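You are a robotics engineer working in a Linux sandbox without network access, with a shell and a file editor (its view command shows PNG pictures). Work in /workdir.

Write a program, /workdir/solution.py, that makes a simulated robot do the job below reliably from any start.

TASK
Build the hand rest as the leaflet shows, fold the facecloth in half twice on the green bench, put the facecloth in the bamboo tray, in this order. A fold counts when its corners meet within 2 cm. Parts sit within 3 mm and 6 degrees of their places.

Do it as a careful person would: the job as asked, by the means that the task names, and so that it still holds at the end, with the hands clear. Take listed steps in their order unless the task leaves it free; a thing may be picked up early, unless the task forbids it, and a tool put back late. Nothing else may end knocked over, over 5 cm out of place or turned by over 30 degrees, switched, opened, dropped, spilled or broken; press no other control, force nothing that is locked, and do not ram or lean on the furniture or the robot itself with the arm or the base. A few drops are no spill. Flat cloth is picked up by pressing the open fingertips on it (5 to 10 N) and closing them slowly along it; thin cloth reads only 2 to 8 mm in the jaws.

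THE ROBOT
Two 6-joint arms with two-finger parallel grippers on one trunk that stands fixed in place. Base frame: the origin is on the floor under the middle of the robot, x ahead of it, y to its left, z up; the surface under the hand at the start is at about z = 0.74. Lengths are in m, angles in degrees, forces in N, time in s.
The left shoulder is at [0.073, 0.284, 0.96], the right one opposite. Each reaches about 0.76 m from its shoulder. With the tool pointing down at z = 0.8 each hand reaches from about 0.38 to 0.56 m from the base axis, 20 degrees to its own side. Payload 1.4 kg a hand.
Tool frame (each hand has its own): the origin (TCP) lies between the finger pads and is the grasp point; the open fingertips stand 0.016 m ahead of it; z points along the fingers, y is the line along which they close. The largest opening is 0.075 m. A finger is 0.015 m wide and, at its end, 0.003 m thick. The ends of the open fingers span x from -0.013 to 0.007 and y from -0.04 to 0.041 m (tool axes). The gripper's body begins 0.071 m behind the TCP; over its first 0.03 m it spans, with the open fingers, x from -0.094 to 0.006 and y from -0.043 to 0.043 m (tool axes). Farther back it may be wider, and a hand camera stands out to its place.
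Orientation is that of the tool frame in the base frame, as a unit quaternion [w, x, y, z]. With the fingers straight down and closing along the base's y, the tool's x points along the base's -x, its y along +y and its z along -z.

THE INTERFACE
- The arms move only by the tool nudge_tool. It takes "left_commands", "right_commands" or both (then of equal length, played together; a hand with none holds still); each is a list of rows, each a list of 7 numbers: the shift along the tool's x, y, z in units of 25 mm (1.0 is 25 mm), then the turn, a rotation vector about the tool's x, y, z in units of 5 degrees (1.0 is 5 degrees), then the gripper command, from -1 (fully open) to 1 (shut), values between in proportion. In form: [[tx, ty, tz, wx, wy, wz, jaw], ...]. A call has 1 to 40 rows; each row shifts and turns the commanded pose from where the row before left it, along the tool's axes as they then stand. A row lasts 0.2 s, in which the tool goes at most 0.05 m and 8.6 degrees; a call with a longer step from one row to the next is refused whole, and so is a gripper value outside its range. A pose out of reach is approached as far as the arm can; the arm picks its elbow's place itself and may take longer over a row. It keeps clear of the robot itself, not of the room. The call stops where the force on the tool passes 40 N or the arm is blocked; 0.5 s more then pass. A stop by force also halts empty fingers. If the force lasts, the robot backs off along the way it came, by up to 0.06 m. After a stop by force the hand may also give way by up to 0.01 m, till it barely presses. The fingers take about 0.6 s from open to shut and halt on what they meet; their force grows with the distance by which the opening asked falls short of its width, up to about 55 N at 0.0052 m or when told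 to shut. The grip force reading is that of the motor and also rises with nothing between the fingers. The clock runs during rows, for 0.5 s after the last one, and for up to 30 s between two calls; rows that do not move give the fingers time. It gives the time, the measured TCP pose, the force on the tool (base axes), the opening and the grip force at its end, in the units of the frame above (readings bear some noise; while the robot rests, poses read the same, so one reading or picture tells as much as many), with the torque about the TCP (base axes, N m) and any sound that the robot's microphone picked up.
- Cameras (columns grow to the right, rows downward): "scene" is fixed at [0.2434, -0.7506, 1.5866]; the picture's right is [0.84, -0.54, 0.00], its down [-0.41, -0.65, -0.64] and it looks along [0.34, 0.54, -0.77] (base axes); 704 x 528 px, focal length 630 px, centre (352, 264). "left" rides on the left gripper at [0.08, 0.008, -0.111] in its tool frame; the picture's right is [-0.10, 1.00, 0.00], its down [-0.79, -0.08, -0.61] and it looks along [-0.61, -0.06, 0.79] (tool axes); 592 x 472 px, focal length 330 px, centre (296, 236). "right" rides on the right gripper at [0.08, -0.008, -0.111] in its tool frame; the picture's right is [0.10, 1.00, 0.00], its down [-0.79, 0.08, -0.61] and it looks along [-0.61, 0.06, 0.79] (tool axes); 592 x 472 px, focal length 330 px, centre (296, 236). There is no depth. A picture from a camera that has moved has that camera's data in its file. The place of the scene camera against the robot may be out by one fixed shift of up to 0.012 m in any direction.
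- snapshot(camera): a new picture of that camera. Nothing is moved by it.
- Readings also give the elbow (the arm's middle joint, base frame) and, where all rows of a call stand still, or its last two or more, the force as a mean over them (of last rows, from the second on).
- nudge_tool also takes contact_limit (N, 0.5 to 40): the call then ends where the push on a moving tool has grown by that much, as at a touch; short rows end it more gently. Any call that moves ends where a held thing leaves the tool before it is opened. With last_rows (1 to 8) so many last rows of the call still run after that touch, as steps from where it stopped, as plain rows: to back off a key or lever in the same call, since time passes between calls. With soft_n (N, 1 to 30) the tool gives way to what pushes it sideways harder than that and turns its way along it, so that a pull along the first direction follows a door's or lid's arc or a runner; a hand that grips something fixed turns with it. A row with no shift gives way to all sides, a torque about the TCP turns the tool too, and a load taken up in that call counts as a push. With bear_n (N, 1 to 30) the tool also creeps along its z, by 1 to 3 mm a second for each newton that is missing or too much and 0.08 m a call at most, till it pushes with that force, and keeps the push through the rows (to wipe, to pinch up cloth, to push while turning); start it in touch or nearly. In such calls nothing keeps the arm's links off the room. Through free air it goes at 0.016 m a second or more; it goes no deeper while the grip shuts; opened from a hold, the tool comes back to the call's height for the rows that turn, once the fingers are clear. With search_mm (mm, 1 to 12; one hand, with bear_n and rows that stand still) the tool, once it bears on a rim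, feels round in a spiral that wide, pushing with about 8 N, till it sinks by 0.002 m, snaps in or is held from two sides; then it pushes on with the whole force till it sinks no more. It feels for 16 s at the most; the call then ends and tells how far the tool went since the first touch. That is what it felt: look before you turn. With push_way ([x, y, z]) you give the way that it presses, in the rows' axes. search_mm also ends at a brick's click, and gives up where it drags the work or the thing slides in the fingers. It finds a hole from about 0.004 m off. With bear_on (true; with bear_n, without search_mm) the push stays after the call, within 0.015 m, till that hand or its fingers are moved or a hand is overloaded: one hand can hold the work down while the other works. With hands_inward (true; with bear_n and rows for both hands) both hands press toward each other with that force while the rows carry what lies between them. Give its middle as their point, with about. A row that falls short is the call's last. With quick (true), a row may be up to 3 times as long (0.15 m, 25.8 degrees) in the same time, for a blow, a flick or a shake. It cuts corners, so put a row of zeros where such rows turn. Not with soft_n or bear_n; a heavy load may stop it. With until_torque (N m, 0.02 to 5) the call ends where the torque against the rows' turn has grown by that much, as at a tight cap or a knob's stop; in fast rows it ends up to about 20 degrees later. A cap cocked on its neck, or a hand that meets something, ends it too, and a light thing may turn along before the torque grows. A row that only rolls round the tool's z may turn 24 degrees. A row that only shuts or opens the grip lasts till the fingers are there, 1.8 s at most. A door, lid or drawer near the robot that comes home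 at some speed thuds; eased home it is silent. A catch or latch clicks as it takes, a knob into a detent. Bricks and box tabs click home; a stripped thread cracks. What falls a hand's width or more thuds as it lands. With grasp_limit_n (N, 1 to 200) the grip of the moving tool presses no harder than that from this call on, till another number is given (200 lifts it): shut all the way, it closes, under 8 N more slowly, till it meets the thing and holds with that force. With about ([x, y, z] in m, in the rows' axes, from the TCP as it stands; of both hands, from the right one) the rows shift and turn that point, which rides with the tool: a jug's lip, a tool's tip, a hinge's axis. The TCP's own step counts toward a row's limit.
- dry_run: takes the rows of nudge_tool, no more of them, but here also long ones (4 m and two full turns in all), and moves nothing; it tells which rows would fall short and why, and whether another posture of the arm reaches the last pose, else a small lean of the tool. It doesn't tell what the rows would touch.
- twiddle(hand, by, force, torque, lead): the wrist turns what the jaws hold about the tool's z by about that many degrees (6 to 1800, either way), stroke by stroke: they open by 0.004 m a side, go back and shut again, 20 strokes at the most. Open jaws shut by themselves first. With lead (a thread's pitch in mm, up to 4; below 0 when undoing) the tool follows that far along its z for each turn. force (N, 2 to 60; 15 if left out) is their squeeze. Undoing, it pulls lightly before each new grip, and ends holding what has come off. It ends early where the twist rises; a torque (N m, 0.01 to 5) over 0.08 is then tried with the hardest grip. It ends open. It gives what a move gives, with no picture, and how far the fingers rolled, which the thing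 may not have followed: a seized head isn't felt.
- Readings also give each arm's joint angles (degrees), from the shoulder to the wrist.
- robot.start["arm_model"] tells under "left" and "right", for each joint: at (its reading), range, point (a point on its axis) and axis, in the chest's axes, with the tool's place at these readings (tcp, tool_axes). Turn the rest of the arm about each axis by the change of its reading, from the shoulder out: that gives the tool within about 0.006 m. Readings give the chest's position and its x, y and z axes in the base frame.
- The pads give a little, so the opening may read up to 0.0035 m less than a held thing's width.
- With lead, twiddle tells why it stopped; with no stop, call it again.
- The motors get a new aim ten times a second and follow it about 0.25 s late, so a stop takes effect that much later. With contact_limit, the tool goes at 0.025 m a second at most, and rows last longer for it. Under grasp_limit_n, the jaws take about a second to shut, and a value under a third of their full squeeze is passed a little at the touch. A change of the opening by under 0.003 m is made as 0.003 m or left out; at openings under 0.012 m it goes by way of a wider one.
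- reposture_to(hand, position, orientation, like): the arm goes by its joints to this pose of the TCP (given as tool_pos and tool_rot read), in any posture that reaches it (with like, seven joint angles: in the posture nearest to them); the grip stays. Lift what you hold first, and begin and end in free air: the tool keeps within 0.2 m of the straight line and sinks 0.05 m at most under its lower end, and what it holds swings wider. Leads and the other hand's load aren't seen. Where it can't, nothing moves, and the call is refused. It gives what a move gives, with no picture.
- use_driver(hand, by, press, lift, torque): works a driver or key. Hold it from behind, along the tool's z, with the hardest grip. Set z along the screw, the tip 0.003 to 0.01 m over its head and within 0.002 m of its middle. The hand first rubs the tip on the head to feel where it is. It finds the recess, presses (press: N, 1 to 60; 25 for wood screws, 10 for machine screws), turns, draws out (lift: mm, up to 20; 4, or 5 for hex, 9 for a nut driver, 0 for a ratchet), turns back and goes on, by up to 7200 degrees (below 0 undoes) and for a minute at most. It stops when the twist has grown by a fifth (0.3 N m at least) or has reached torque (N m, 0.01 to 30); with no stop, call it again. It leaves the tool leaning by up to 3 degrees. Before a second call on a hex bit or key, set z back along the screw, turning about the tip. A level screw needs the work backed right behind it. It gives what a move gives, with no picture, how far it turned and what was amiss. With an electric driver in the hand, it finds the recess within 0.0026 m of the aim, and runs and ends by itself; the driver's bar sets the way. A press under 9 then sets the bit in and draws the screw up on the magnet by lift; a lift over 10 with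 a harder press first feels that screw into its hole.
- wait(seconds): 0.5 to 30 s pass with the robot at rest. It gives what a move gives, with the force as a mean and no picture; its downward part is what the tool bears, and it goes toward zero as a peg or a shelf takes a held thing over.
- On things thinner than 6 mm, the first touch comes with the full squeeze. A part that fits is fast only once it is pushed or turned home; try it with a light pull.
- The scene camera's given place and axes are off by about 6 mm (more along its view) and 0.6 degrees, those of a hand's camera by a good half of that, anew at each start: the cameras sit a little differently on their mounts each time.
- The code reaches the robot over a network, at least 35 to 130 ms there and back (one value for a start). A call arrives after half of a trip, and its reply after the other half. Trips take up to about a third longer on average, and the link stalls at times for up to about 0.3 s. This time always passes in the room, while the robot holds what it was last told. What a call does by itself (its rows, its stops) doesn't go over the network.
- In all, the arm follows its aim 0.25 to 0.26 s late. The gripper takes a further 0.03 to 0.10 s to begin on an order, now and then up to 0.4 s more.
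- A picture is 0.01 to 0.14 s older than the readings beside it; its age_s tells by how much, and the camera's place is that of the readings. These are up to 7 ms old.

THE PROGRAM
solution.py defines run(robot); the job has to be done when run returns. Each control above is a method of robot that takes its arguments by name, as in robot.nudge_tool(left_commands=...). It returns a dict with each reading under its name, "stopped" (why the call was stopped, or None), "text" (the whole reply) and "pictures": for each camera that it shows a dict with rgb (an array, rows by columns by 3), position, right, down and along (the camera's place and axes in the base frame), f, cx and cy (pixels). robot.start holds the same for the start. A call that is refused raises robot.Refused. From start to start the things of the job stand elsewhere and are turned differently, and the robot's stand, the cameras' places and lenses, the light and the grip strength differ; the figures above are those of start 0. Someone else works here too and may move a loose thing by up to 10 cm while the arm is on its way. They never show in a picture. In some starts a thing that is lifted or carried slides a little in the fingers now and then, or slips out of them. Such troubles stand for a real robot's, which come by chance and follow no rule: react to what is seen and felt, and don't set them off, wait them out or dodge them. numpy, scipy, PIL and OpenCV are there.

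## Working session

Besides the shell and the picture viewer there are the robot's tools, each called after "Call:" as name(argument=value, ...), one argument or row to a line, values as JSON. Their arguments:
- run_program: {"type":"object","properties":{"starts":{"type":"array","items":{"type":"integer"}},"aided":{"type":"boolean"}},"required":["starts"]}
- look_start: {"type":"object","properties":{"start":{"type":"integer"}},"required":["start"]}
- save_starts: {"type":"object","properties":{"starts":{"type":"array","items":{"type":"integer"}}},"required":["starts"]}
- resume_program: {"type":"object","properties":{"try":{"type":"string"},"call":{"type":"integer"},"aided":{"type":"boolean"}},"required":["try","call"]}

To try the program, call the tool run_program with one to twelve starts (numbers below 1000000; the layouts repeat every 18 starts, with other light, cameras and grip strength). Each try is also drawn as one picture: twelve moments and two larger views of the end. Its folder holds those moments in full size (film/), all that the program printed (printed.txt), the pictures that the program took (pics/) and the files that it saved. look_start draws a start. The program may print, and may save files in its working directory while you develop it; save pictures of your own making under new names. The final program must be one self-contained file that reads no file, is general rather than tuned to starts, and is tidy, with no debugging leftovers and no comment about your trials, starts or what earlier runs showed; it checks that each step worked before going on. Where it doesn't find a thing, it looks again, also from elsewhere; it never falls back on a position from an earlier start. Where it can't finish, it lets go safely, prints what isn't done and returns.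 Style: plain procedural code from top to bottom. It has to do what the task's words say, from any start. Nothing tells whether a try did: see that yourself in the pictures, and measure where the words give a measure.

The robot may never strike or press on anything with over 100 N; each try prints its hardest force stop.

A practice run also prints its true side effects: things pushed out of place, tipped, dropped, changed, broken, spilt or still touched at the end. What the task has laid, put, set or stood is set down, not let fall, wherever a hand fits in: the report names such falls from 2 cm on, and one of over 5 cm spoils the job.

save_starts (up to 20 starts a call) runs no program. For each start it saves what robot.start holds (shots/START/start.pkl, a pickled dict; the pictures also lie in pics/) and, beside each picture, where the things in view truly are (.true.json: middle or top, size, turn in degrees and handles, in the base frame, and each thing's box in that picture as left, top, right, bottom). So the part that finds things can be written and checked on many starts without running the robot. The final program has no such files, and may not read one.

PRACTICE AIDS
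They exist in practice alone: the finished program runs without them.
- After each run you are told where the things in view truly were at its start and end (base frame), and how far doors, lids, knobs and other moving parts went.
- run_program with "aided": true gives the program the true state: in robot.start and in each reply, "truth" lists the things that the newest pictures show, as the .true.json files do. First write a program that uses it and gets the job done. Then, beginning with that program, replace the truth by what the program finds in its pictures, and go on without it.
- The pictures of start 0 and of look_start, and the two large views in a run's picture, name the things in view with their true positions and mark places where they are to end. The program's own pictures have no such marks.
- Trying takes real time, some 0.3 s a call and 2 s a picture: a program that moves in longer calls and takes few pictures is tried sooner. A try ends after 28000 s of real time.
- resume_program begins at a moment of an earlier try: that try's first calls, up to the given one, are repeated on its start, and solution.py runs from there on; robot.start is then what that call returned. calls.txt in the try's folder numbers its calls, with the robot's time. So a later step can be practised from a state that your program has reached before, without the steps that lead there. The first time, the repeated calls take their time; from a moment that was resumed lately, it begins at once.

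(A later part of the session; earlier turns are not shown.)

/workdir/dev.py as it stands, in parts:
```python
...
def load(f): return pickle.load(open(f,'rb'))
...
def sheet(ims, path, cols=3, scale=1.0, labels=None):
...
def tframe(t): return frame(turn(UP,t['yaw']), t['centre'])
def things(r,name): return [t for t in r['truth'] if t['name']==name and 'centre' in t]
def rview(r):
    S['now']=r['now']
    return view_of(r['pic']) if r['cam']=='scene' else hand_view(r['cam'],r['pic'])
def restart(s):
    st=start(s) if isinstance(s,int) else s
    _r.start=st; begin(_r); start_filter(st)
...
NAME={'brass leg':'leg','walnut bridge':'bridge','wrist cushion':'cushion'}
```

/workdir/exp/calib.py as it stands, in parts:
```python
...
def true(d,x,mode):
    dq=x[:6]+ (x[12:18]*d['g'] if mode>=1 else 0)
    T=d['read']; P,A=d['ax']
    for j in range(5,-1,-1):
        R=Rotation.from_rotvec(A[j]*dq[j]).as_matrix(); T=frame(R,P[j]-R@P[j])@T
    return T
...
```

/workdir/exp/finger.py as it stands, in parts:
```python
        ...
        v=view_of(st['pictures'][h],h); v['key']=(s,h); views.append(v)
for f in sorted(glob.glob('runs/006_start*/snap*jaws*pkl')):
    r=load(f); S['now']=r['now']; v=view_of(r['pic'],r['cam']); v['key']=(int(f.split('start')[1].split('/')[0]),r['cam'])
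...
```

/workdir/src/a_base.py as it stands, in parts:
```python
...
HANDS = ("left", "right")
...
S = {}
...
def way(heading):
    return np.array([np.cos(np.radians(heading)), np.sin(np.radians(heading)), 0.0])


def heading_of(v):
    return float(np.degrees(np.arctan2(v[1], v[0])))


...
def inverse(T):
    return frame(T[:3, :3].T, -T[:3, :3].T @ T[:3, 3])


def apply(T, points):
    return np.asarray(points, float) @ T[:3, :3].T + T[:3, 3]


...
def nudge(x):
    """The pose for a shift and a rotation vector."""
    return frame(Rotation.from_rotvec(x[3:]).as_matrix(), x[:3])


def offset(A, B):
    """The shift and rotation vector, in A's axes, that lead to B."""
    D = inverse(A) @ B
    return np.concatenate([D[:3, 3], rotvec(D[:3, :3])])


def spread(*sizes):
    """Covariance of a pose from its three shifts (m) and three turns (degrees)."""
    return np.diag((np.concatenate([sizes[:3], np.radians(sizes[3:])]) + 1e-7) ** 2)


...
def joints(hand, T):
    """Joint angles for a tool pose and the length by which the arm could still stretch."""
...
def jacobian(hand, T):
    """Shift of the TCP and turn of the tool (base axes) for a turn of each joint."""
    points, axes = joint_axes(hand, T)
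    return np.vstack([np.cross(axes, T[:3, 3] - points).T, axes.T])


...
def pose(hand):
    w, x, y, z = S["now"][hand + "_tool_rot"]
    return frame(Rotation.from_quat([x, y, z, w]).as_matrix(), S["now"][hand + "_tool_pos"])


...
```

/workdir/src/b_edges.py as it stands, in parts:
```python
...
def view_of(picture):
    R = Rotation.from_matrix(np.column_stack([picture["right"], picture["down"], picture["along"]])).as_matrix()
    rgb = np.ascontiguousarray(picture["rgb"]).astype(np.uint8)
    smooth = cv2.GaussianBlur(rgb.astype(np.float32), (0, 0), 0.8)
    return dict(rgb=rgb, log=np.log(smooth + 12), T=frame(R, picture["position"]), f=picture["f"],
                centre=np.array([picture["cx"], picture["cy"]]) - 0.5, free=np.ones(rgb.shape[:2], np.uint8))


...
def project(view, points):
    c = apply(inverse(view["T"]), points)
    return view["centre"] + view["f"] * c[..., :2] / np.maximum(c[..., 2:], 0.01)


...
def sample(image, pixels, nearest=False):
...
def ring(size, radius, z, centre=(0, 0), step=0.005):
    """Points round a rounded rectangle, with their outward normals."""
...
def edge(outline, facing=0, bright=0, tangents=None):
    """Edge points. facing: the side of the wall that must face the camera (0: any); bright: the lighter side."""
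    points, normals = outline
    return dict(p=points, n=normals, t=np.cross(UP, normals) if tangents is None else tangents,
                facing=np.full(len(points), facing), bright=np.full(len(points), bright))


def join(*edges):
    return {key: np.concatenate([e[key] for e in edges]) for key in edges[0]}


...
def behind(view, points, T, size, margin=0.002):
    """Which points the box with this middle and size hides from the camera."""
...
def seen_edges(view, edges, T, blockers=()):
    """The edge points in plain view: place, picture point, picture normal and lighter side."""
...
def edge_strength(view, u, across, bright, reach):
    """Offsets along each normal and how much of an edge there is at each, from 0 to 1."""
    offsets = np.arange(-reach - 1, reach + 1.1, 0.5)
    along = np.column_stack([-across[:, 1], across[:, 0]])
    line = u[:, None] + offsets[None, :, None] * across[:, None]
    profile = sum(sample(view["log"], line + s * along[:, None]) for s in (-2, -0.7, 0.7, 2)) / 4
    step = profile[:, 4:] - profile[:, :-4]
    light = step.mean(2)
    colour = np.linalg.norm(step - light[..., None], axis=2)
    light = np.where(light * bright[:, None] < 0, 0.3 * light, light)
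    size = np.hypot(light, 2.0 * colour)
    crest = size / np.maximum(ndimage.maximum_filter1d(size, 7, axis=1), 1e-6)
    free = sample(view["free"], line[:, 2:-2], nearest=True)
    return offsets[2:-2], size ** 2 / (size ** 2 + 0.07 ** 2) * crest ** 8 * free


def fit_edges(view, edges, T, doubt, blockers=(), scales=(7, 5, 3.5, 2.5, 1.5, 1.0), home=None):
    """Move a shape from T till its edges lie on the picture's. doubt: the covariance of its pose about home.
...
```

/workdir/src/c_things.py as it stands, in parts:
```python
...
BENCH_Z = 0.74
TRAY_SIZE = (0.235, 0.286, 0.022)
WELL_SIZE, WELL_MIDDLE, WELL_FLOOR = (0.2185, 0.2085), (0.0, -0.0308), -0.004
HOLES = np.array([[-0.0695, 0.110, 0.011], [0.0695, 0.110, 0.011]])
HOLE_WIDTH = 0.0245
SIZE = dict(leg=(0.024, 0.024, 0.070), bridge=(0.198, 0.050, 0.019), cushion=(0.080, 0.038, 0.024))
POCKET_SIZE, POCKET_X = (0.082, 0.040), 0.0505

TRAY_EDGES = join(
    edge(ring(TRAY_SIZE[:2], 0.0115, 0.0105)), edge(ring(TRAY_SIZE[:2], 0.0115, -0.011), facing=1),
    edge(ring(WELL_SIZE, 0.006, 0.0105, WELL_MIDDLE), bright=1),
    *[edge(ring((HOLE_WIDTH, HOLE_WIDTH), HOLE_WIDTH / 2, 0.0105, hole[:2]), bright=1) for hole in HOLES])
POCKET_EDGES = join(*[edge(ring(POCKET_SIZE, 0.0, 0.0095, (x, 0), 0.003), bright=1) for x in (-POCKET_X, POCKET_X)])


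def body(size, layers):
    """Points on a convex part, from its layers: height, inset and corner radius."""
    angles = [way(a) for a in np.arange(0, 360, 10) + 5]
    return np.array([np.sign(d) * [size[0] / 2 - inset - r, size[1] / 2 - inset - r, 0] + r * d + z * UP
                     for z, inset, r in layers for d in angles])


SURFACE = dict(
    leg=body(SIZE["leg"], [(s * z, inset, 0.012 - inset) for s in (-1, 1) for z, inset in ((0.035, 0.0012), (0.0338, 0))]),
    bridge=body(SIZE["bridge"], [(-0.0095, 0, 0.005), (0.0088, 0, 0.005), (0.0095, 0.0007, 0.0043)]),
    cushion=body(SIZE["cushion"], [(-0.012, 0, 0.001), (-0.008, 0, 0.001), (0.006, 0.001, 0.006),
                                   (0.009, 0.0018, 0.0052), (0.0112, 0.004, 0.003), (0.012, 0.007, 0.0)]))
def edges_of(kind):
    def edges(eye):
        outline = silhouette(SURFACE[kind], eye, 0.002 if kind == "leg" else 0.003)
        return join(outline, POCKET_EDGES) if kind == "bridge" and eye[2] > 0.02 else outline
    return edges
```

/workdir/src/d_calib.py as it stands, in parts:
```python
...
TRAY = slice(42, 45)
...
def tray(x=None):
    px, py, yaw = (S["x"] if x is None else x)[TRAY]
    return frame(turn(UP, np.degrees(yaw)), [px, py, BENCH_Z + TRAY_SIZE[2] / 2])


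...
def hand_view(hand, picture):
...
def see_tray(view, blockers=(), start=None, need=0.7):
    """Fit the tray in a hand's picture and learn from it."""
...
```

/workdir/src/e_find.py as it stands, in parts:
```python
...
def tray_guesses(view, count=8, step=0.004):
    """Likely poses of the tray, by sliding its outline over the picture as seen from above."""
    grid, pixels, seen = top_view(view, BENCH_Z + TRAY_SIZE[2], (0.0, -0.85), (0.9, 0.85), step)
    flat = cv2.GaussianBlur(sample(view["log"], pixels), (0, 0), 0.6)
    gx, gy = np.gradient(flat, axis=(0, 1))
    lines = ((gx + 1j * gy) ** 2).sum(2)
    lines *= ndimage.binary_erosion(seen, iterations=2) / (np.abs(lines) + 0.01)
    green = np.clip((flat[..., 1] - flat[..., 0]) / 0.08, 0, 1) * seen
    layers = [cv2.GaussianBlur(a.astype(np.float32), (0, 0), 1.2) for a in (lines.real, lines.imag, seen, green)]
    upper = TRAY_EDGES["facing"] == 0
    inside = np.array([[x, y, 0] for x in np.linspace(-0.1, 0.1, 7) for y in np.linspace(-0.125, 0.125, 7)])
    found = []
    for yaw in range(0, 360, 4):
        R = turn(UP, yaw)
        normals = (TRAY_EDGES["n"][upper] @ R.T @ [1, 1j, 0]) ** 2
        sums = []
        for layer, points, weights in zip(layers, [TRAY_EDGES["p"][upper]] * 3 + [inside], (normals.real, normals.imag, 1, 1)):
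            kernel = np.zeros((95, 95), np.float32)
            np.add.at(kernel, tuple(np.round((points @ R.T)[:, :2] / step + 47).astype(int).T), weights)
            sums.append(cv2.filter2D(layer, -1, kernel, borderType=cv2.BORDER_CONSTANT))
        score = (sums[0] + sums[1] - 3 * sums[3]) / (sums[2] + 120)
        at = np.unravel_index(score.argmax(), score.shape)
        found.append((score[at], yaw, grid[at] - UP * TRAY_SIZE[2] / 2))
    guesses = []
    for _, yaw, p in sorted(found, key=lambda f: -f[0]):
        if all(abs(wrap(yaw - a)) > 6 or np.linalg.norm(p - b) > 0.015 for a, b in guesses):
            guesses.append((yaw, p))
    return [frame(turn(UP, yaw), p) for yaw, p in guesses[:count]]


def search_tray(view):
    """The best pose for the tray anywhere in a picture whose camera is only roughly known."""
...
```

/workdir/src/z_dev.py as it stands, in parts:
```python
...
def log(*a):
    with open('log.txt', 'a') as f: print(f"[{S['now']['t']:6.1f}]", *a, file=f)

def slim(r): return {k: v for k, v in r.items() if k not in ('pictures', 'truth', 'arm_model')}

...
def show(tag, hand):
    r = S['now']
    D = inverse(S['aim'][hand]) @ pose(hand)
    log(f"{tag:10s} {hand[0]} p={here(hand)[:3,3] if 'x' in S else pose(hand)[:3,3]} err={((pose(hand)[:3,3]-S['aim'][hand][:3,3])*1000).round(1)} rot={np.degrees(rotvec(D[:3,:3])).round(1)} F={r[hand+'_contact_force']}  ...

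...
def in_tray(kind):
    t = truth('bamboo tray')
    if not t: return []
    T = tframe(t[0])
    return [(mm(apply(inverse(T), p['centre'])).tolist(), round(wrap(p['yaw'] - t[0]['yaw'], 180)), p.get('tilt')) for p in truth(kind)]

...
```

View /workdir/pics/a.png

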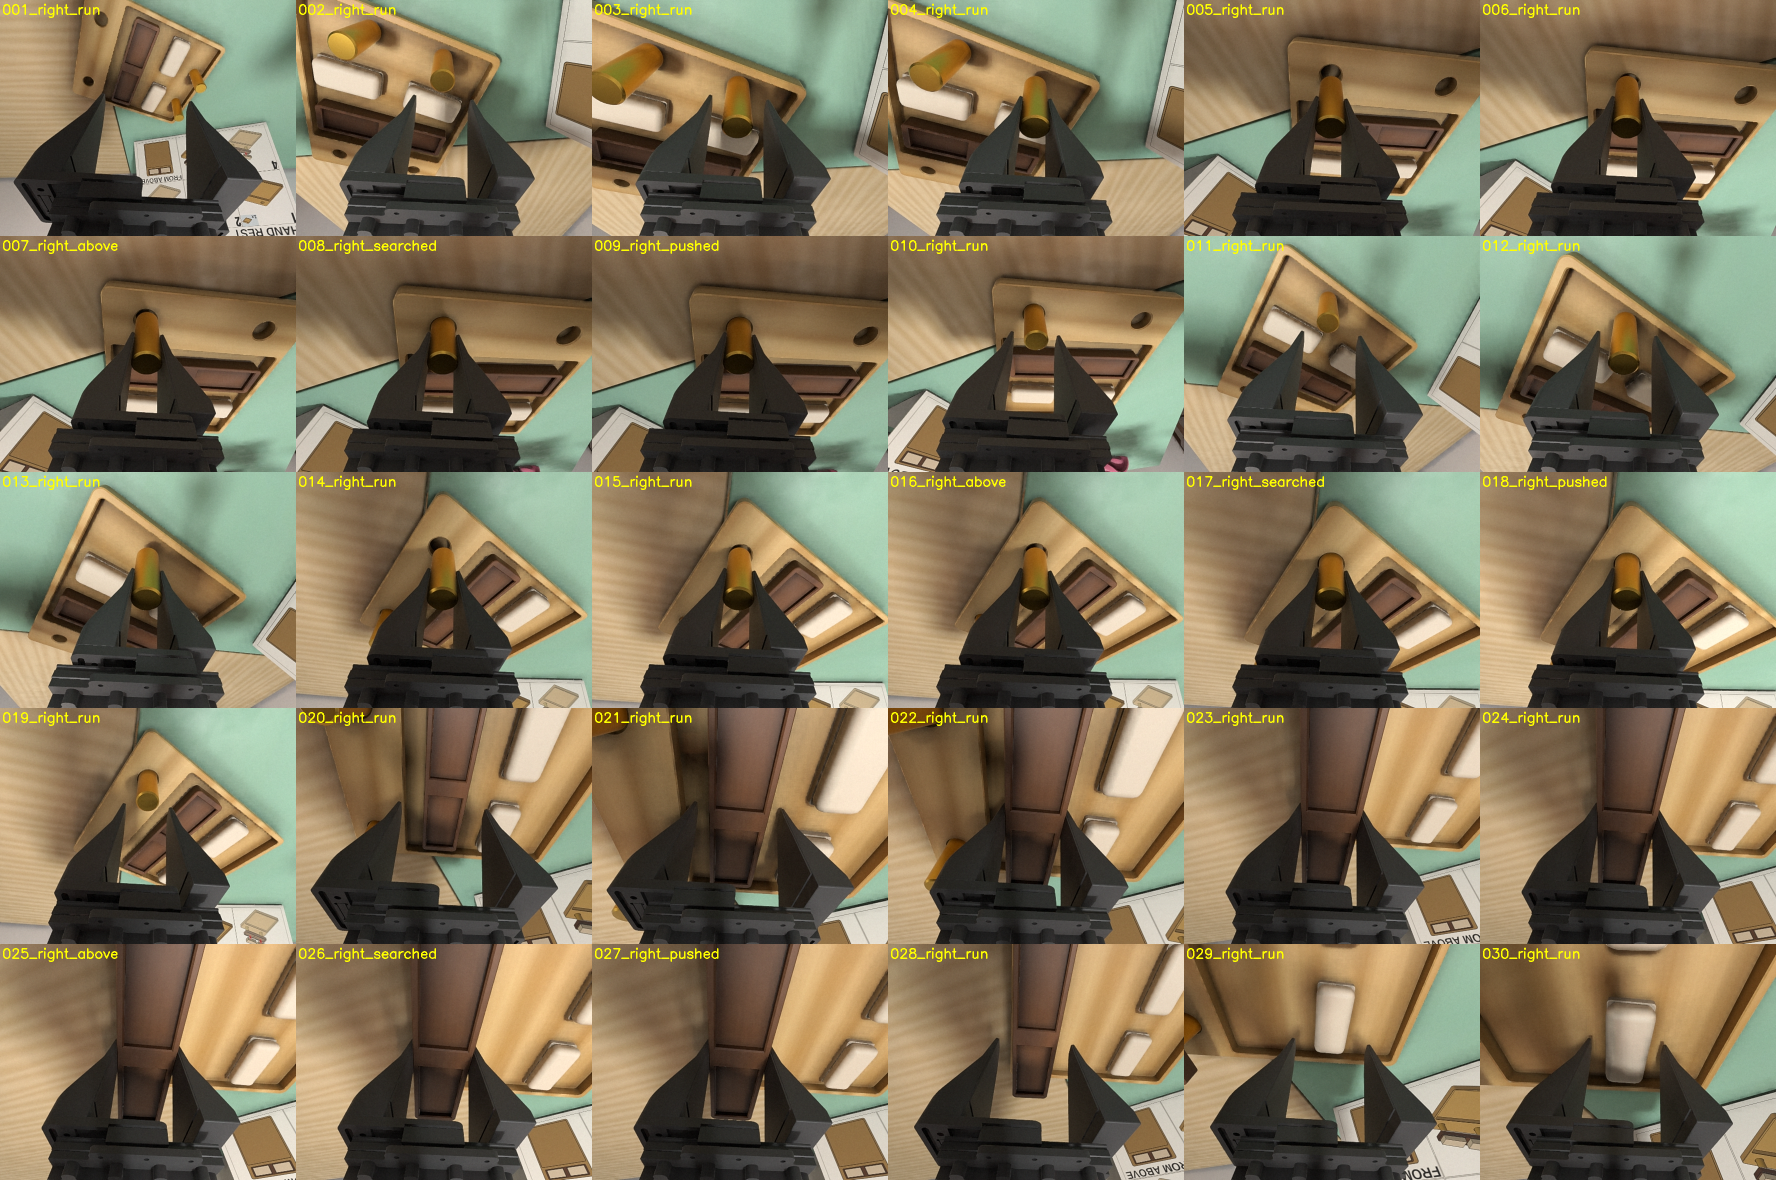

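```bash
cd /workdir && cat >> dev.py <<'E'
def calls(d):
    out=[]
    with open(d+'/calls.pkl','rb') as f:
        try:
            while True: out.append(pickle.load(f))
        except EOFError: return out
E
cat > exp/t3.py <<'E'
exec(open('/workdir/dev.py').read())
h='right'
for s in (0,10):
    C=calls(f'runs/007_start{s}'); restart(s); A=S['aim'][h]; prev=joints(h,pose(h))[0]; ok=True
    for c in C[:44 if s==0 else 26]:
        for r in c['kw'].get(h+'_commands',[]): A=A@nudge(np.r_[np.array(r[:3])*0.025,np.radians(np.array(r[3:6])*5)])
        S['now']=c['reply']; T=pose(h)
        if c['reply']['stopped']: A=T
        q=joints(h,T)[0]; qa=joints(h,A)[0]; J=jacobian(h,T)
        W=np.r_[c['reply'][h+'_contact_force'],c['reply'][h+'_ft_torque']]
        sg=np.array([S['arm'][h]['sign'],1,1,1,1,1])
        print('B' if c['kw'].get('bear_n') else ' ','mv',(q-prev).round(1),'lag',(qa-q).round(2),'tau',(-J.T@W).round(2)); prev=q
E
python3 exp/t3.py | sed 's/  */ /g'
```

```text
 mv [-10.4 20.1 -34.3 9.3 0.1 3.3] lag [ 0.17 0.15 0.11 -0.07 0.07 0.39] tau [ 0.14 -0.28 -1. -0.73 -0.1 -0. ]
 mv [ 6.4 37. -22.9 -10.5 0.7 98.2] lag [ 0.2 0.22 -0.2 -0.03 -0.09 0.33] tau [ 0.04 -0.18 -0.48 -0.46 -0.03 0.09]
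 mv [ 1.5 2.2 6.7 -9.3 0.4 1.3] lag [ 0.19 0.7 -0.26 0.02 0.01 0.22] tau [ 0.21 0.59 0.15 -0.17 -0. 0.03]
 mv [ 0.2 0.8 -0.2 0. -0. 0.2] lag [ 0.21 0.56 -0.32 0.01 0.03 0.26] tau [ 0.13 0.33 0.08 -0.11 0.04 -0.01]
 mv [-0. 0. -0.1 0. -0.1 -0. ] lag [ 0.24 0.42 -0.25 -0.02 0.13 0.32] tau [-0.31 -0.57 -0.57 -0.3 0.08 0.09]
 mv [ 0. 0.3 -0.6 0.5 0.1 0. ] lag [ 0.24 0.11 0.3 -0.52 0.05 0.31] tau [-0.27 0.73 0.43 0.05 0.2 -0.04]
 mv [ 0.4 -1.5 -2.4 4.6 0.4 0.2] lag [ 0.01 -0.75 -0.37 0.21 -0.23 -0.08] tau [ 0.04 -0.69 -0.53 -0.17 -0.09 0.11]
 mv [ -17.3 -6.1 9.4 -4.3 0.2 -182.3] lag [-0.11 0.05 0.3 -0.36 -0.17 0.05] tau [-0.19 -0.12 -0.78 -0.77 0.1 -0.15]
 mv [-1.1 0.5 1.2 -1.8 -0.7 -0.8] lag [-0.17 0.17 -0.16 -0.07 -0.34 -0.06] tau [-0.27 -0.4 -0.81 -0.62 0.11 -0.11]
 mv [-0.1 0.2 -0.3 0. -0.5 -0.1] lag [-0.1 0.1 -0.31 0.18 -0.01 -0.05] tau [ 0.16 -0.25 -0.44 -0.3 -0.07 -0.08]
 mv [-0. -0. -0.1 0.1 0. 0.1] lag [ 0.01 0.05 -0.35 0.3 0.32 -0.11] tau [-0.03 -0.68 -0.6 -0.25 0.08 -0.07]
 mv [ 0.1 0.1 -0.4 0.1 0.4 0. ] lag [-0. -0.1 -0. 0.29 0.27 -0.17] tau [ 0.23 0.17 0.16 0.1 -0.07 -0.02]
 mv [-0.2 0. -0.2 0.5 -0.5 -0.1] lag [-0.2 -0.52 0.59 -0.12 -0.33 -0.51] tau [ 0.06 -0.29 -0.44 -0.29 0. -0.05]
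 mv [-0.3 0. 0.3 0.1 -0.9 -0.7] lag [-0.06 -0.95 0.83 -0.65 -0.02 -0.17] tau [ 0.46 -0.18 0.19 0.3 -0.16 0.07]
 mv [ 0.2 -0.4 0.5 -0.6 0.2 0.2] lag [-0.11 -1.03 0.64 -0.57 0.05 -0.02] tau [-0.67 0.28 1.43 1.3 0.24 0.18]
 mv [-0.2 0.1 0. 0. -0.2 0. ] lag [-0. -1.18 0.42 -0.5 0.35 0.13] tau [-0.03 -0.27 -0.21 -0.04 0.07 -0.05]
B mv [-0.9 5.1 -5.1 2.5 -2.2 -0.8] lag [0. 0. 0. 0. 0. 0.] tau [-0.05 1.07 1.29 0.75 -0.07 0.15]
B mv [ 0.2 0. 0.8 -1.2 0.7 0.4] lag [-0.2 -0.01 -0.85 1.25 -0.67 -0.37] tau [-0.7 7.62 3.65 -0.5 -0.33 -0.04]
 mv [ 0.1 -0.6 1. -0.8 0.1 0.1] lag [-0.3 0.02 -2.7 3.42 -0.76 -0.48] tau [-0.56 6.22 3.02 -0.37 -0.32 -0.05]
 mv [ 0. -0. -0. 0.1 0. 0. ] lag [-0.31 -0.47 -3.56 4.77 -0.76 -0.49] tau [-0.39 4.93 2.31 -0.36 -0.24 -0.06]
 mv [-0. 0. -0.2 0.1 0. -0. ] lag [-0.31 -0.97 -4.38 6.1 -0.76 -0.49] tau [-0.54 3.61 1.46 -0.51 -0.1 -0.1 ]
 mv [ 0. -0.2 0.1 0.1 -0. 0. ] lag [-0.34 -1.24 -5.54 7.52 -0.76 -0.52] tau [-0.4 1.32 0.07 -0.68 0.08 -0.16]
 mv [ 0. 1.8 -0.3 -0. 0.1 0.1] lag [-0.35 -3. -5.27 7.56 -0.87 -0.6 ] tau [ 0.02 -0.02 -0.3 -0.33 -0.02 -0.08]
 mv [-0.3 -2.8 -7. 9.5 -0.1 -0.2] lag [ -0.1 -1.2 -10.09 10.89 -0.82 -0.52] tau [ 0.52 -0.58 -0.56 -0.27 -0.14 -0.09]
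 mv [ 23. -19. 28.8 -14. 2.1 172.5] lag [ 0. -2.43 -7.15 10. 0.05 -0.18] tau [ 0.38 0.37 0.19 -0.04 -0.09 -0. ]
 mv [ 0.5 4.4 5.3 -9.7 0.1 0.4] lag [ 0.1 -3.91 -4.9 9.35 0.11 -0.24] tau [-0.21 0.8 0.94 0.38 0.18 -0.13]
 mv [ 0.2 2. -0.3 -0.1 0.6 0.2] lag [ 0.03 -4.46 -4.69 9.36 0.27 -0.27] tau [-0.13 -0.39 -1.22 -0.91 0.04 0.16]
 mv [ 0.1 -0.1 -0.5 0.3 0.4 0.1] lag [-0.1 -4.63 -4.51 9.26 0.02 -0.35] tau [ 0.06 -0.24 -0.48 -0.3 -0.01 0.05]
 mv [-0. 0. -0.1 0.1 -0. -0. ] lag [-0.08 -4.63 -4.42 9.18 0.02 -0.33] tau [ 0.15 0.24 -0.05 -0.17 -0.03 0.03]
 mv [ 0.1 -4.1 -0.7 4.4 -0.1 0.1] lag [-0.2 -4.14 -6.61 10.22 -0.51 -0.39] tau [ 0.02 -0.79 -0.61 -0.08 -0.12 0.04]
 mv [ -23.8 -10.1 15.8 -6.6 0.1 -114. ] lag [-0.4 -4.01 -6.23 10.69 -0.42 -0.55] tau [-0.08 -0.04 -0.16 -0.16 0.05 -0.05]
 mv [-1.4 1. 0.9 -1.6 -0.4 -1.3] lag [-0.35 -4.26 -6.05 10.73 -0.5 -0.27] tau [-0.11 0.01 0.08 0.07 0.06 0.02]
 mv [-0.2 0. -0. 0.1 -0.4 0. ] lag [-0.11 -4.21 -6.24 10.76 -0.23 -0.05] tau [ 0.09 -0.16 -0.18 -0.05 -0.03 0.01]
 mv [ 0.1 0.2 -0.3 -0.1 0.1 0.1] lag [ 0.04 -4.39 -6.13 10.86 -0.02 0.09] tau [ 0.05 -0.19 -0.09 0.05 -0.01 0.02]
 mv [ 0.2 0. -0.1 0.1 0.3 0.1] lag [ 0.01 -4.62 -5.94 10.85 -0.11 0.18] tau [ 0.08 -0.15 -0.06 0.03 -0.01 -0.01]
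 mv [-0.2 -0.3 0.7 -0.3 -0.5 -0.3] lag [-0.04 -5.29 -5.77 10.64 -0.04 0.13] tau [ 0.09 0.06 0.21 0.15 -0.01 0. ]
 mv [ 0.1 -1. 0.6 -0.6 0.1 0.2] lag [-0.24 -4.87 -6.23 10.95 -0.12 -0.17] tau [-0.07 -0.3 -0.28 -0.07 0.07 0. ]
 mv [-0.2 0.1 -0.3 0.5 -0.1 -0.2] lag [-0.21 -4.61 -6.26 10.66 -0.09 -0.24] tau [-0.1 0.01 -0.05 -0.04 0.05 -0.03]
 mv [ 0.1 -0. 0. -0.3 -0. 0.1] lag [-0.24 -4.37 -6.27 10.64 -0.06 -0.37] tau [-0.27 -0.1 0.07 0.11 0.15 -0.03]
B mv [ 0.2 3.3 1.6 -4.8 0.1 0.3] lag [0. 0. 0. 0. 0. 0.] tau [ 0.02 0.03 -0.05 -0.09 -0.04 0.01]
B mv [-0.1 0.4 0.3 -0.8 0.2 -0.1] lag [ 0.06 -0.4 -0.28 0.78 -0.2 0.07] tau [-0.3 6.63 2.61 -1.65 -0.33 -0.1 ]
 mv [ 0.1 -0.1 -0. 0.2 0. 0.1] lag [-0.03 -1.28 -0.82 2.21 -0.2 -0.02] tau [-0.57 5.42 2.47 -1.14 -0.14 -0.08]
 mv [ 0. -0.1 -0. 0.1 0. 0. ] lag [-0.03 -2.18 -1.44 3.72 -0.2 -0.03] tau [-0.39 4.37 2.17 -0.72 -0.14 -0.06]
 mv [ 0. 0. -0.1 0.1 0. 0. ] lag [-0.04 -3.1 -2.06 5.26 -0.21 -0.03] tau [-0.18 2.67 1.2 -0.59 -0.11 0.01]
 mv [ -7.2 -2.9 -7. 5.5 -0.4 -18.5] lag [ 0.11 -0.23 -0.64 0.49 -0.02 -0.28] tau [-0.13 -0.24 -0.36 -0.11 0.04 -0.02]
 mv [ 4.9 39.3 -26.7 -8. -1.3 107.1] lag [ 0.03 0.44 -0.16 0.08 0.08 0.21] tau [ 0.19 0.59 1.24 1.05 0.01 -0.18]
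 mv [ 0.3 2.8 6.4 -9.7 0.3 0.4] lag [ 0.25 0.53 -0.15 -0.01 0.1 0.06] tau [-0.08 -0.59 -1.48 -1.22 -0.05 0.19]
 mv [ 0.4 0.7 -0.3 0.2 0.1 0.2] lag [ 0.14 0.35 -0.04 -0.19 0.12 -0.07] tau [-0.27 0.18 -0.21 -0.3 0.11 0.07]
 mv [-0.2 -0.1 0. -0.3 -0.1 -0.3] lag [ 0.2 0.28 0.06 -0.09 0.2 0.14] tau [ 0.44 0.46 1.17 0.99 -0.1 -0.19]
 mv [ 0.1 0.1 0.2 0.1 -0. -0.1] lag [ 0.13 0.13 -0.13 -0.17 0.24 0.23] tau [ 0.1 0.22 -0.09 -0.22 0.05 0.03]
 mv [-0.2 -1.5 -2.9 4.9 0. -0.1] lag [-0. -0.8 -0.28 0.33 0.21 0.14] tau [ 0.1 -0.88 -0.5 -0.05 -0.15 -0.01]
 mv [-22.9 -6.1 9.3 -4.7 0.5 -97.8] lag [-0.07 0.63 -0.52 0.39 0.04 -0.19] tau [ 0.01 -0.04 -0.29 -0.3 -0.02 0.01]
 mv [-0.5 0. 2.8 -2.6 -0.1 -0.6] lag [-0.04 0.02 -0.05 -0.04 0.06 -0.19] tau [-0.09 0.52 1.58 1.29 0.04 -0.09]
 mv [-0.1 -0. 0.3 -0.3 -0. -0.1] lag [ 0.05 -0.55 0.11 -0.2 0.08 -0.11] tau [ 0.05 0.05 0.38 0.37 -0.02 -0.04]
 mv [ 0.2 -0.5 0.5 -0.5 0. 0. ] lag [-0.01 -0.66 -0.23 0.15 0.1 -0.08] tau [ 0.22 -0.05 0.35 0.4 -0.09 0.02]
 mv [-0. -0.2 -0.2 0.1 0. -0. ] lag [-0.02 -0.59 -0.4 0.38 0.12 -0.01] tau [-0.5 -0.29 0.26 0.45 0.21 -0.06]
 mv [ 0. -0.2 -0.1 0.1 0. 0. ] lag [-0.11 -0.81 0.16 -0.04 -0.04 -0.02] tau [ 0.11 -0.77 -0.38 0.07 -0.05 -0.02]
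 mv [-0. -0. 0.1 -0.1 0. 0.1] lag [-0.19 -1.02 0.59 -0.34 -0.19 -0.14] tau [ 0.3 0.07 0.18 0.14 -0.13 0.04]
 mv [-0.1 -0.7 1.3 -0.8 -0.3 -0.2] lag [-0.16 -0.53 -0.28 0.2 0. -0.04] tau [ 0.01 -0.12 0.09 0.16 -0.04 -0. ]
 mv [-0. 0.1 -0.6 0.4 0.1 -0. ] lag [-0.13 -0.18 -0.54 0.38 0.08 0.06] tau [-0.25 -0.29 -0.12 0.07 0.11 -0.04]
B mv [-0.2 2. 2.4 -5. -0.3 0.5] lag [ 0.08 -2.21 -2.92 5.36 0.42 -0.44] tau [-0.21 3.8 2.4 0.08 0.16 -0.07]
B mv [ 0.2 0.4 -0.1 -0.3 0.1 -0.2] lag [-0.09 -2.6 -2.85 5.68 0.3 -0.26] tau [-0.02 8.75 3.34 -1.86 0.03 0.03]
 mv [-0. 0. -0.1 0.2 -0.1 0.1] lag [-0.04 -3.19 -3.63 6.94 0.42 -0.33] tau [-0.04 8.87 4.26 -0.98 0.08 -0. ]
 mv [ 0. -0.2 0.3 -0.3 0.1 0. ] lag [-0.08 -3.48 -4.9 8.73 0.3 -0.37] tau [-0.23 5.89 1.56 -1.93 0.13 0.01]
 mv [ 0.1 -0.1 -0. 0.1 -0. -0.1] lag [-0.14 -3.86 -5.92 10.14 0.3 -0.31] tau [ 0.09 5.74 2.56 -0.84 -0.04 0.05]
 mv [ 0. -0. -0. 0.1 0. 0. ] lag [-0.13 -4.23 -7.03 11.62 0.3 -0.3 ] tau [ 0.25 4.84 2.25 -0.62 -0.09 0.01]
 mv [ 0. 0. -0.1 0.1 0. 0. ] lag [-0.14 -4.59 -8.14 13.09 0.3 -0.32] tau [ 0.19 3.08 1.31 -0.54 -0.05 0.03]
 mv [-0.1 -0. -0.1 0.1 -0. -0. ] lag [-0.02 -4.87 -9.36 14.58 0.3 -0.3 ] tau [ 0.09 2.21 1.72 0.41 0. -0. ]
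 mv [ 0.1 -0. 0. 0. -0. -0.1] lag [ -0.07 -5.07 -10.8 16.22 0.3 -0.24] tau [ 0.25 0.61 0.1 -0.27 -0.11 0.07]
 mv [ 0. 0.2 0.3 -0.8 0. 0. ] lag [ -0.09 -5.27 -11.14 16.99 0.3 -0.27] tau [-0.08 0.09 0.3 0.25 0.05 -0.03]
```

```bash
cd /workdir && python3 - <<'E'
s=open('src/b_edges.py').read()
s=s.replace('''    return dict(rgb=rgb, log=np.log(smooth + 12), T=''','''    return dict(rgb=rgb, smooth=smooth + 12, T=''')
s=s.replace('''    profile = sum(sample(view["log"], line + s * along[:, None]) for s in (-2, -0.7, 0.7, 2)) / 4
    step = profile[:, 4:] - profile[:, :-4]
''','''    profile = sum(sample(view["smooth"], line + s * along[:, None]) for s in (-2, -0.7, 0.7, 2)) / 4
    step = np.log(profile[:, 4:] / profile[:, :-4])
''')
s=s.replace('''    crest = size / np.maximum(ndimage.maximum_filter1d(size, 7, axis=1), 1e-6)
''','''    slope = size * (profile[:, 4:] + profile[:, :-4]).mean(2)
    crest = slope / np.maximum(ndimage.maximum_filter1d(slope, 7, axis=1), 1e-6)
''')
open('src/b_edges.py','w').write(s)
s=open('src/e_find.py').read()
s=s.replace('''sample(view["log"], pixels)''','''np.log(sample(view["smooth"], pixels))''')
open('src/e_find.py','w').write(s)
E
cat > /tmp/v.py <<'E'
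exec(open('/workdir/dev.py').read())
ims=[]
for f,x0,y0 in (('runs/007_start0/snap_005*',170,50),('runs/007_start0/snap_022*',180,150),('runs/007_start10/snap_014*',170,40),('runs/007_start0/snap_030*',180,80)):
    r=load(glob.glob(f)[0]); ims.append(r['pic']['rgb'][y0:y0+130,x0:x0+220])
sheet(ims,'pics/a.png',2,3.6)
E
python3 /tmp/v.py
```

```text
(no output)
```

View /workdir/pics/a.png

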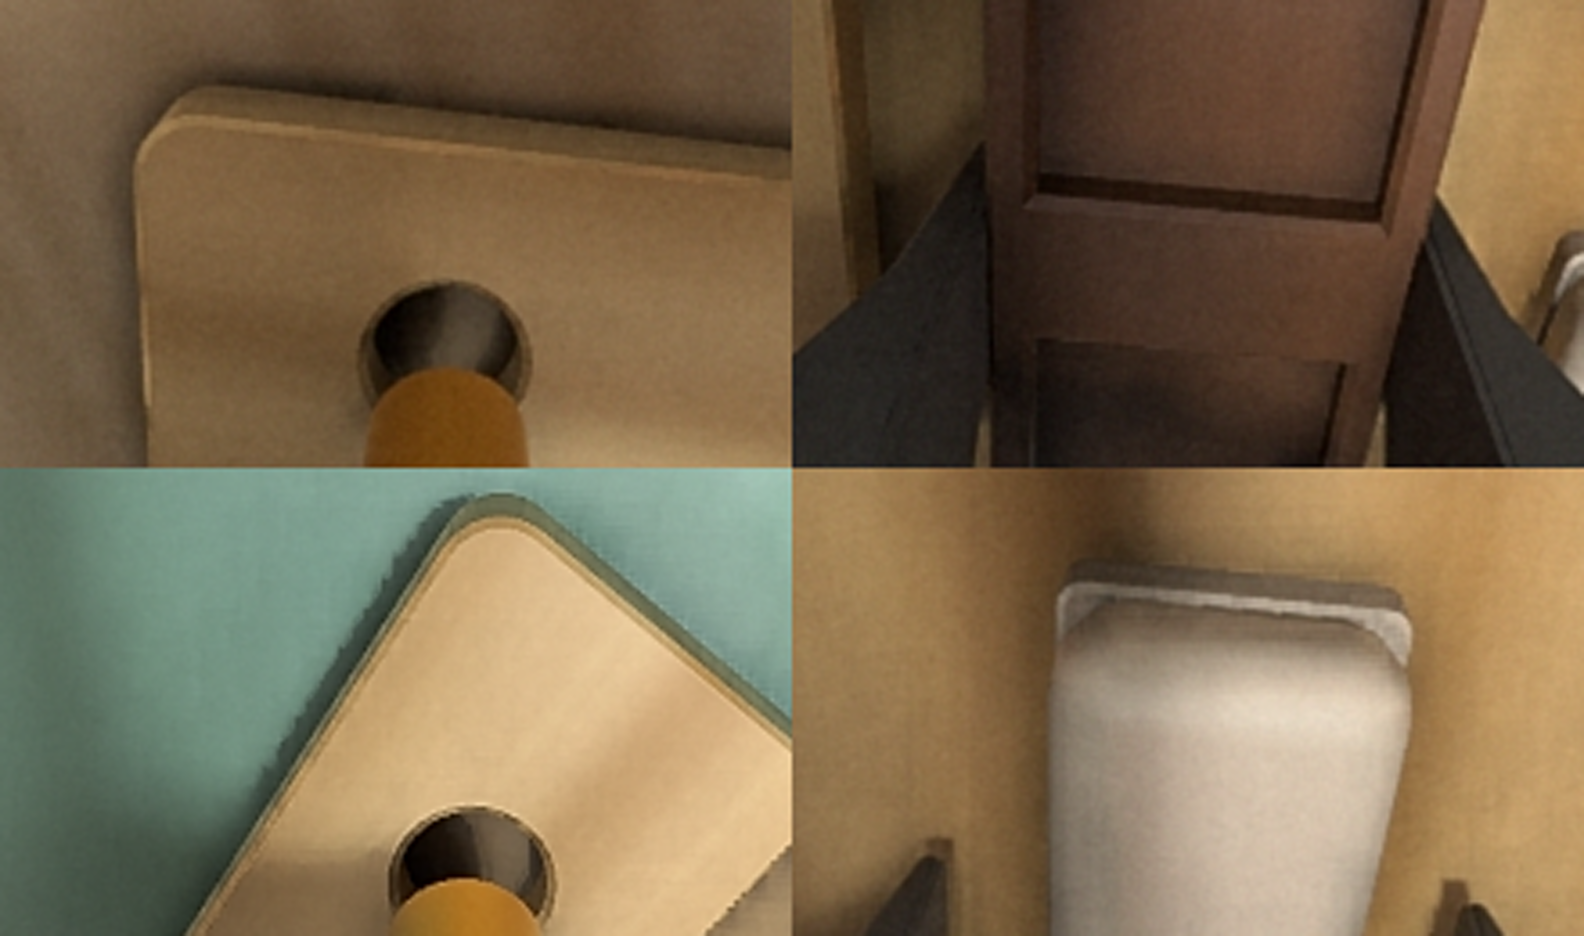

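```bash
cd /workdir && python3 - <<'E'
s=open('src/c_things.py').read()
a=s.index('TRAY_SIZE ='); b=s.index('def body')
s=s[:a]+'''TRAY_SIZE = (0.235, 0.286, 0.022)
WELL_SIZE, WELL_MIDDLE, WELL_FLOOR = (0.2185, 0.2085), (0.0, -0.0308), -0.004
HOLES, HOLE_WIDTH = ((-0.070, 0.111), (0.070, 0.111)), 0.025
POCKETS, POCKET_SIZE = ((-0.0505, 0.0), (0.0505, 0.0)), (0.081, 0.039)
SIZE = dict(leg=(0.024, 0.024, 0.070), bridge=(0.198, 0.050, 0.019), cushion=(0.080, 0.038, 0.024))

TRAY_EDGES = join(
    edge(ring(TRAY_SIZE[:2], 0.0115, 0.0095)), edge(ring(TRAY_SIZE[:2], 0.0115, -0.011), facing=1),
    edge(ring(WELL_SIZE, 0.006, 0.0095, WELL_MIDDLE), bright=1),
    *[edge(ring((HOLE_WIDTH, HOLE_WIDTH), HOLE_WIDTH / 2, 0.0095, hole), bright=1) for hole in HOLES])
POCKET_EDGES = join(*[edge(ring(POCKET_SIZE, 0.0, 0.0075, pocket, 0.003), bright=1) for pocket in POCKETS])


'''+s[b:]
s=s.replace("[(-0.012, 0, 0.001), (-0.008, 0, 0.001),","[(-0.012, 0, 0.003), (-0.007, 0, 0.003),")
open('src/c_things.py','w').write(s)
E
cat > exp/ba.py <<'E'
exec(open('/workdir/dev.py').read())
import scipy.sparse as sp, scipy.sparse.linalg as spl
V=[]
for d in sorted(glob.glob('runs/006_start*')+glob.glob('runs/007_start*')+sys.argv[1:]):
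    restart(int(d.split('start')[1])); first=True
    for f in sorted(glob.glob(d+'/snap*pkl')):
        r=load(f)
        if r['cam']=='scene' or r['tag']=='jaws' or not things(r,'bamboo tray'): continue
        v=rview(r); t=things(r,'bamboo tray')[0]; T0=tframe(t)
        parts=[(k,inverse(T0)@tframe(p),p) for n,k in NAME.items() for p in things(r,n)]
        if first or (r['cam']=='left' and not lefted):
            g=search_tray(v)
            if g['share']<0.82 or np.linalg.norm(offset(T0,g['T'])[:3])>0.05: continue
            if first: S['x'][TRAY]=[*g['T'][:2,3],np.radians(heading_of(g['T'][:3,0]))]
            fit=see_tray(v,start=g['T']); lefted=r['cam']=='left'; first=False
        else: fit=see_tray(v,[(tray()@P,SIZE[k]) for k,P,p in parts])
        if fit['share']<0.82 or fit['count']<130: continue
        items=[('tray',None,TRAY_EDGES,tray(),[(tray()@P,SIZE[k]) for k,P,p in parts])]
        for k,P,p in parts:
            if min(abs(P[2,3]-z) for z in dict(leg=[0.031],bridge=[0.0055,0.065],cushion=[0.008,0.081])[k])>0.0011 or p['tilt']>0 or (v['read'] is not None and r['now'][r['cam']+'_finger_force']>5 and np.linalg.norm(v['tool'][:3,3]-p['centre'])<0.04): continue
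            P[2,3]=min([0.031,0.0055,0.008,0.065,0.081],key=lambda z:abs(z-P[2,3]))
            bl=[(tray()@Q,SIZE[j]) for j,Q,q in parts if q is not p]
            g=fit_edges(v,edges_of(k),tray()@P,spread(.002,.002,0,0,0,0 if k=='leg' else 1),bl,(3,2,1.5,1))
            if g['share']>0.55 and g['count']>30: items.append((k,(d,k,tuple(np.round(P[:3,3]*50))),edges_of(k),g['T'],bl,tray()@P))
        obs=[]
        for it in items:
            k,key,E,T,bl=it[:5]
            X,u,a,b=seen_edges(v,E,T,bl)
            if len(X)==0: continue
            o,st=edge_strength(v,u,a,b,4); w=st*np.exp(-o**2/(2*1.5**2)); w=w*(w>0.4*w.max(1,keepdims=True))
            dd=(w*o).sum(1)/(w.sum(1)+1e-9); L=apply(inverse(T),X)
            if k!='tray': T=it[5]; X=apply(T,L); dd=dd+((u-project(v,X))*a).sum(1); u=project(v,X)
            G=np.column_stack([((project(v,X+1e-5*T[:3,j])-u)*a).sum(1)/1e-5 for j in range(3)])
            obs.append((k,key,L,G,dd,w.max(1),T,X,apply(inverse(T),v['T'][:3,3])))
        V.append((obs,tray()))
print(len(V))
cols={}; rows=[];cs=[];vals=[];rhs=[];W=[];n=0
def put(name,sig,val):
    c=cols.setdefault(name,(len(cols),sig))[0]; i=np.nonzero(val)[0]; rows.append(n+i); cs.append(np.full(len(i),c)); vals.append(val[i])
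for vi,(obs,Tt) in enumerate(V):
    for k,key,L,G,dd,w,T,X,eye in obs:
        Gw=G@T[:3,:3].T; Xc=X-Tt[:3,3]
        for j,ax in enumerate(np.eye(3)):
            put(('v',vi,j),0.004,Gw[:,j]); put(('v',vi,3+j),0.02,(np.cross(ax,Xc)*Gw).sum(1))
        x,y,z=L.T
        def rect(name,m,cx,cy,a,b,zs=0.002):
            X_,Y_=x-cx,y-cy; ex=np.abs(X_)-a/2>np.abs(Y_)-b/2
            put(name+' dx',0.002,m*ex*np.sign(X_)*G[:,0]/2); put(name+' dy',0.002,m*~ex*np.sign(Y_)*G[:,1]/2); put(name+' z',zs,m*G[:,2])
        if k=='tray':
            hole=np.hypot(np.abs(x)-HOLES[1][0],y-HOLES[1][1])<0.015; bottom=z<0; outer=~bottom&((np.abs(x)>0.1125)|(np.abs(y)>0.138))&~hole; well=~(hole|bottom|outer)
            rect('outer',outer,0,0,.235,.286); rect('bottom',bottom,0,0,.235,.286); rect('well',well,0,-0.0308,.2185,.2085); put('well y',0.002,well*G[:,1])
            put('hole x',0.002,hole*np.sign(x)*G[:,0]); put('hole y',0.002,hole*G[:,1]); put('hole z',0.002,hole*G[:,2])
            put('hole d',0.002,hole*(G[:,0]*(x-np.sign(x)*HOLES[1][0])+G[:,1]*(y-HOLES[1][1]))/0.025)
        else:
            put((key,0),0.0008,G[:,0]); put((key,1),0.0008,G[:,1]); put((key,2),0.008,-y*G[:,0]+x*G[:,1])
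            if k=='leg':
                put('leg d',0.001,(G[:,0]*x+G[:,1]*y)/0.024); put('leg top',0.0003,(z>0.033)*G[:,2]); put('leg bottom',0.001,(z<-0.033)*G[:,2])
            if k=='bridge':
                pk=(np.abs(y)<0.0215)&(np.abs(x)<0.094)
                rect('bridge top',~pk&(z>0),0,0,.198,.05); rect('bridge bottom',~pk&(z<0),0,0,.198,.05); rect('pocket',pk,np.sign(x)*0.0505,0,.081,.039); put('pocket x',0.002,pk*np.sign(x)*G[:,0])
            if k=='cushion':
                rect('pad',z>0,0,0,.08,.038); rect('plate',z<0,0,0,.08,.038)
        rhs.append(dd); W.append(w); n+=len(dd)
A=sp.csr_matrix((np.concatenate(vals),(np.concatenate(rows),np.concatenate(cs))),shape=(n,len(cols))); b=np.concatenate(rhs); W=np.concatenate(W)
sig=np.array([s for c,s in cols.values()])
for nme in ('outer dx','outer dy'): sig[cols[nme][0]]=0.0001
x=np.zeros(len(cols))
for it in range(5):
    r=b-A@x; w=W/(1+(r/0.7)**2*(it>0))/4
    x=spl.spsolve((A.T@sp.diags(w)@A+sp.diags(sig**-2)).tocsc(),A.T@(w*b))
print('rms',np.sqrt((w*r*r).sum()/w.sum()))
print({k:round(x[c]*1000,2) for k,(c,s) in cols.items() if isinstance(k,str)})
E
python3 exp/ba.py | sed 's/np.float64//g'
```

```text
170
rms 0.32775593045533996
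{'outer dx': (-0.09), 'outer dy': (0.26), 'outer z': (0.41), 'bottom dx': (-0.96), 'bottom dy': (-0.39), 'bottom z': (0.14), 'well dx': (0.41), 'well dy': (0.44), 'well z': (0.31), 'well y': (-0.07), 'hole x': (-0.31), 'hole y': (-0.64), 'hole z': (0.03), 'hole d': (-0.72), 'leg d': (-1.26), 'leg top': (-0.37), 'leg bottom': (0.55), 'bridge top dx': (0.53), 'bridge top dy': (-0.38), 'bridge top z': (0.11), 'bridge bottom dx': (0.02), 'bridge bottom dy': (-0.95), 'bridge bottom z': (0.44), 'pocket dx': (0.29), 'pocket dy': (0.6), 'pocket z': (0.46), 'pocket x': (0.19), 'pad dx': (0.33), 'pad dy': (0.81), 'pad z': (-0.56), 'plate dx': (-0.68), 'plate dy': (-0.35), 'plate z': (0.61)}
```

```bash
cd /workdir && python3 - <<'E'
s=open('src/c_things.py').read()
a=s.index('TRAY_SIZE ='); b=s.index('def body')
s=s[:a]+'''TRAY_SIZE = (0.235, 0.286, 0.022)
WELL_SIZE, WELL_MIDDLE, WELL_FLOOR = (0.219, 0.209), (0.0, -0.031), -0.004
HOLES, HOLE_WIDTH = ((-0.0697, 0.1105), (0.0697, 0.1105)), 0.0243
POCKETS, POCKET_SIZE = ((-0.0507, 0.0), (0.0507, 0.0)), (0.0813, 0.0396)
SIZE = dict(leg=(0.0228, 0.0228, 0.070), bridge=(0.198, 0.0495, 0.019), cushion=(0.080, 0.038, 0.024))

TRAY_EDGES = join(
    edge(ring(TRAY_SIZE[:2], 0.0115, 0.0099)), edge(ring((0.234, 0.2855), 0.0115, -0.011), facing=1),
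    edge(ring(WELL_SIZE, 0.006, 0.0098, WELL_MIDDLE), bright=1),
    *[edge(ring((HOLE_WIDTH, HOLE_WIDTH), HOLE_WIDTH / 2, 0.0095, hole), bright=1) for hole in HOLES])
POCKET_EDGES = join(*[edge(ring(POCKET_SIZE, 0.0, 0.008, pocket, 0.003), bright=1) for pocket in POCKETS])


'''+s[b:]
s=s.replace('''(s * z, inset, 0.012 - inset) for s in (-1, 1) for z, inset in ((0.035, 0.0012), (0.0338, 0))''','''(s * z, inset, 0.0114 - inset) for s in (-1, 1) for z, inset in ((0.035, 0.0015), (0.0335, 0))''')
s=s.replace('''[(-0.012, 0, 0.003), (-0.007, 0, 0.003), (0.006, 0.001, 0.006),
                                   (0.009, 0.0018, 0.0052), (0.0112, 0.004, 0.003), (0.012, 0.007, 0.0)]''','''[(-0.0115, 0.0002, 0.003), (-0.007, 0, 0.003), (0.006, 0.0006, 0.006),
                                   (0.009, 0.0015, 0.005), (0.011, 0.004, 0.003), (0.0117, 0.007, 0.0)]''')
open('src/c_things.py','w').write(s)
E
cat > exp/col.py <<'E'
exec(open('/workdir/dev.py').read())
D={}
rng=np.random.default_rng(0)
for s in range(18):
    restart(s); th=sum([json.load(open(f'shots/{s}/pics/000_{c}.true.json'))['things'] for c in ('scene','left','right')],[])
    r=dict(truth=list({json.dumps([t['name'],t.get('centre')]):t for t in th}.values()))
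    if not things(r,'bamboo tray'): continue
    T0=tframe(things(r,'bamboo tray')[0])
    for h in HANDS:
        v=hand_view(h,S['now']['pictures'][h]); g=search_tray(v)
        e=offset(T0,g['T'])
        if g['share']<0.8 or np.linalg.norm(e[:3])>0.06 or abs(e[5])>0.2: continue
        v['T']=T0@inverse(g['T'])@v['T']
        parts=[(k,tframe(p)) for n,k in NAME.items() for p in things(r,n)]
        def get(X,skip=None):
            u=project(v,X); ok=sample(v['free'],u,True)>0
            for k,P in parts:
                if P is not skip: ok&=~behind(v,X,P,SIZE[k],0.005)
            L=np.log(sample(v['smooth'],u[ok]).reshape(-1,3)); return np.column_stack([L[:,0]-L[:,1],L[:,1]-L[:,2],L[:,1]])
        U=lambda a,b,c,o:rng.uniform(-1,1,(60,3))*[a,b,c]+o
        deck=get(apply(T0,U(.05,.02,0,[0,.11,.011])))
        if len(deck)<10: continue
        ref=np.median(deck,0); print(s,h[0],ref.round(2),end='; ')
        D.setdefault('deck',[]).append((deck,ref)); D.setdefault('floor',[]).append((get(apply(T0,U(.1,.095,0,[0,-.03,-.004]))),ref))
        D.setdefault('around',[]).append((get(apply(T0,np.array([way(a)*0.23 for a in range(0,360,6)])-[0,0,.011])),ref))
        for k,P in parts:
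            D.setdefault(k,[]).append((get(apply(P,U(*np.array(SIZE[k])*[.3,.3,.42 if k=='leg' else .1],[0,0,0 if k=='leg' else .007])),P)[:30],ref))
colr=dict(deck=(255,255,0),floor=(255,150,0),around=(0,255,0),leg=(255,0,0),bridge=(80,120,255),cushion=(255,255,255))
ims=[]
for rel in (0,1):
  for ax in ((0,1),(1,2),(0,2)):
    im=np.zeros((500,560,3),np.uint8)
    lo=np.array([-.5,-.3,3.2]) if not rel else np.array([-.7,-.7,-1.8]); sc=np.array([1.2,2.0,2.6])
    for j in (0,1):
        for g in np.arange(np.ceil(lo[ax[j]]*5)/5,lo[ax[j]]+sc[ax[j]],0.2):
            q=int((g-lo[ax[j]])/sc[ax[j]]*(560,500)[j]); cv2.line(im,*(((q,0),(q,500)) if j==0 else ((0,499-q),(560,499-q))),(50,50,50)); cv2.putText(im,f'{g:.1f}',(q,495) if j==0 else (0,499-q),0,0.35,(200,200,200))
    for k in ('around','floor','deck','leg','bridge','cushion'):
        for A,ref in D[k]:
            for p in (A-rel*ref-lo)/sc: cv2.circle(im,(int(p[ax[0]]*560),499-int(p[ax[1]]*500)),1,colr[k],-1)
    ims.append(im)
sheet(ims,'pics/a.png',3)
E
python3 exp/col.py
```

```text
0 r [0.21 0.39 5.17]; 1 l [0.17 0.36 5.15]; 2 r [0.19 0.36 5.34]; 3 r [0.24 0.41 5.  ]; 4 l [0.2  0.36 5.28]; 4 r [0.14 0.29 5.2 ]; 5 l [0.2 0.4 5.2]; 5 r [0.22 0.4  5.06]; 6 r [0.2  0.34 5.12]; 7 r [0.25 0.42 4.9 ]; 8 l [0.23 0.48 5.22]; 8 r [0.25 0.53 5.33]; 9 r [0.08 0.31 5.17]; 10 l [0.21 0.36 4.88]; 10 r [0.22 0.36 4.97]; 11 l [0.16 0.39 5.35]; 13 l [0.27 0.49 4.92]; 13 r [0.27 0.51 4.93]; 14 r [0.19 0.35 4.83]; 15 r [0.2  0.39 5.08]; 16 l [0.21 0.41 5.23]; 16 r [0.14 0.36 5.16]; 17 l [0.19 0.35 5.24]; 
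```

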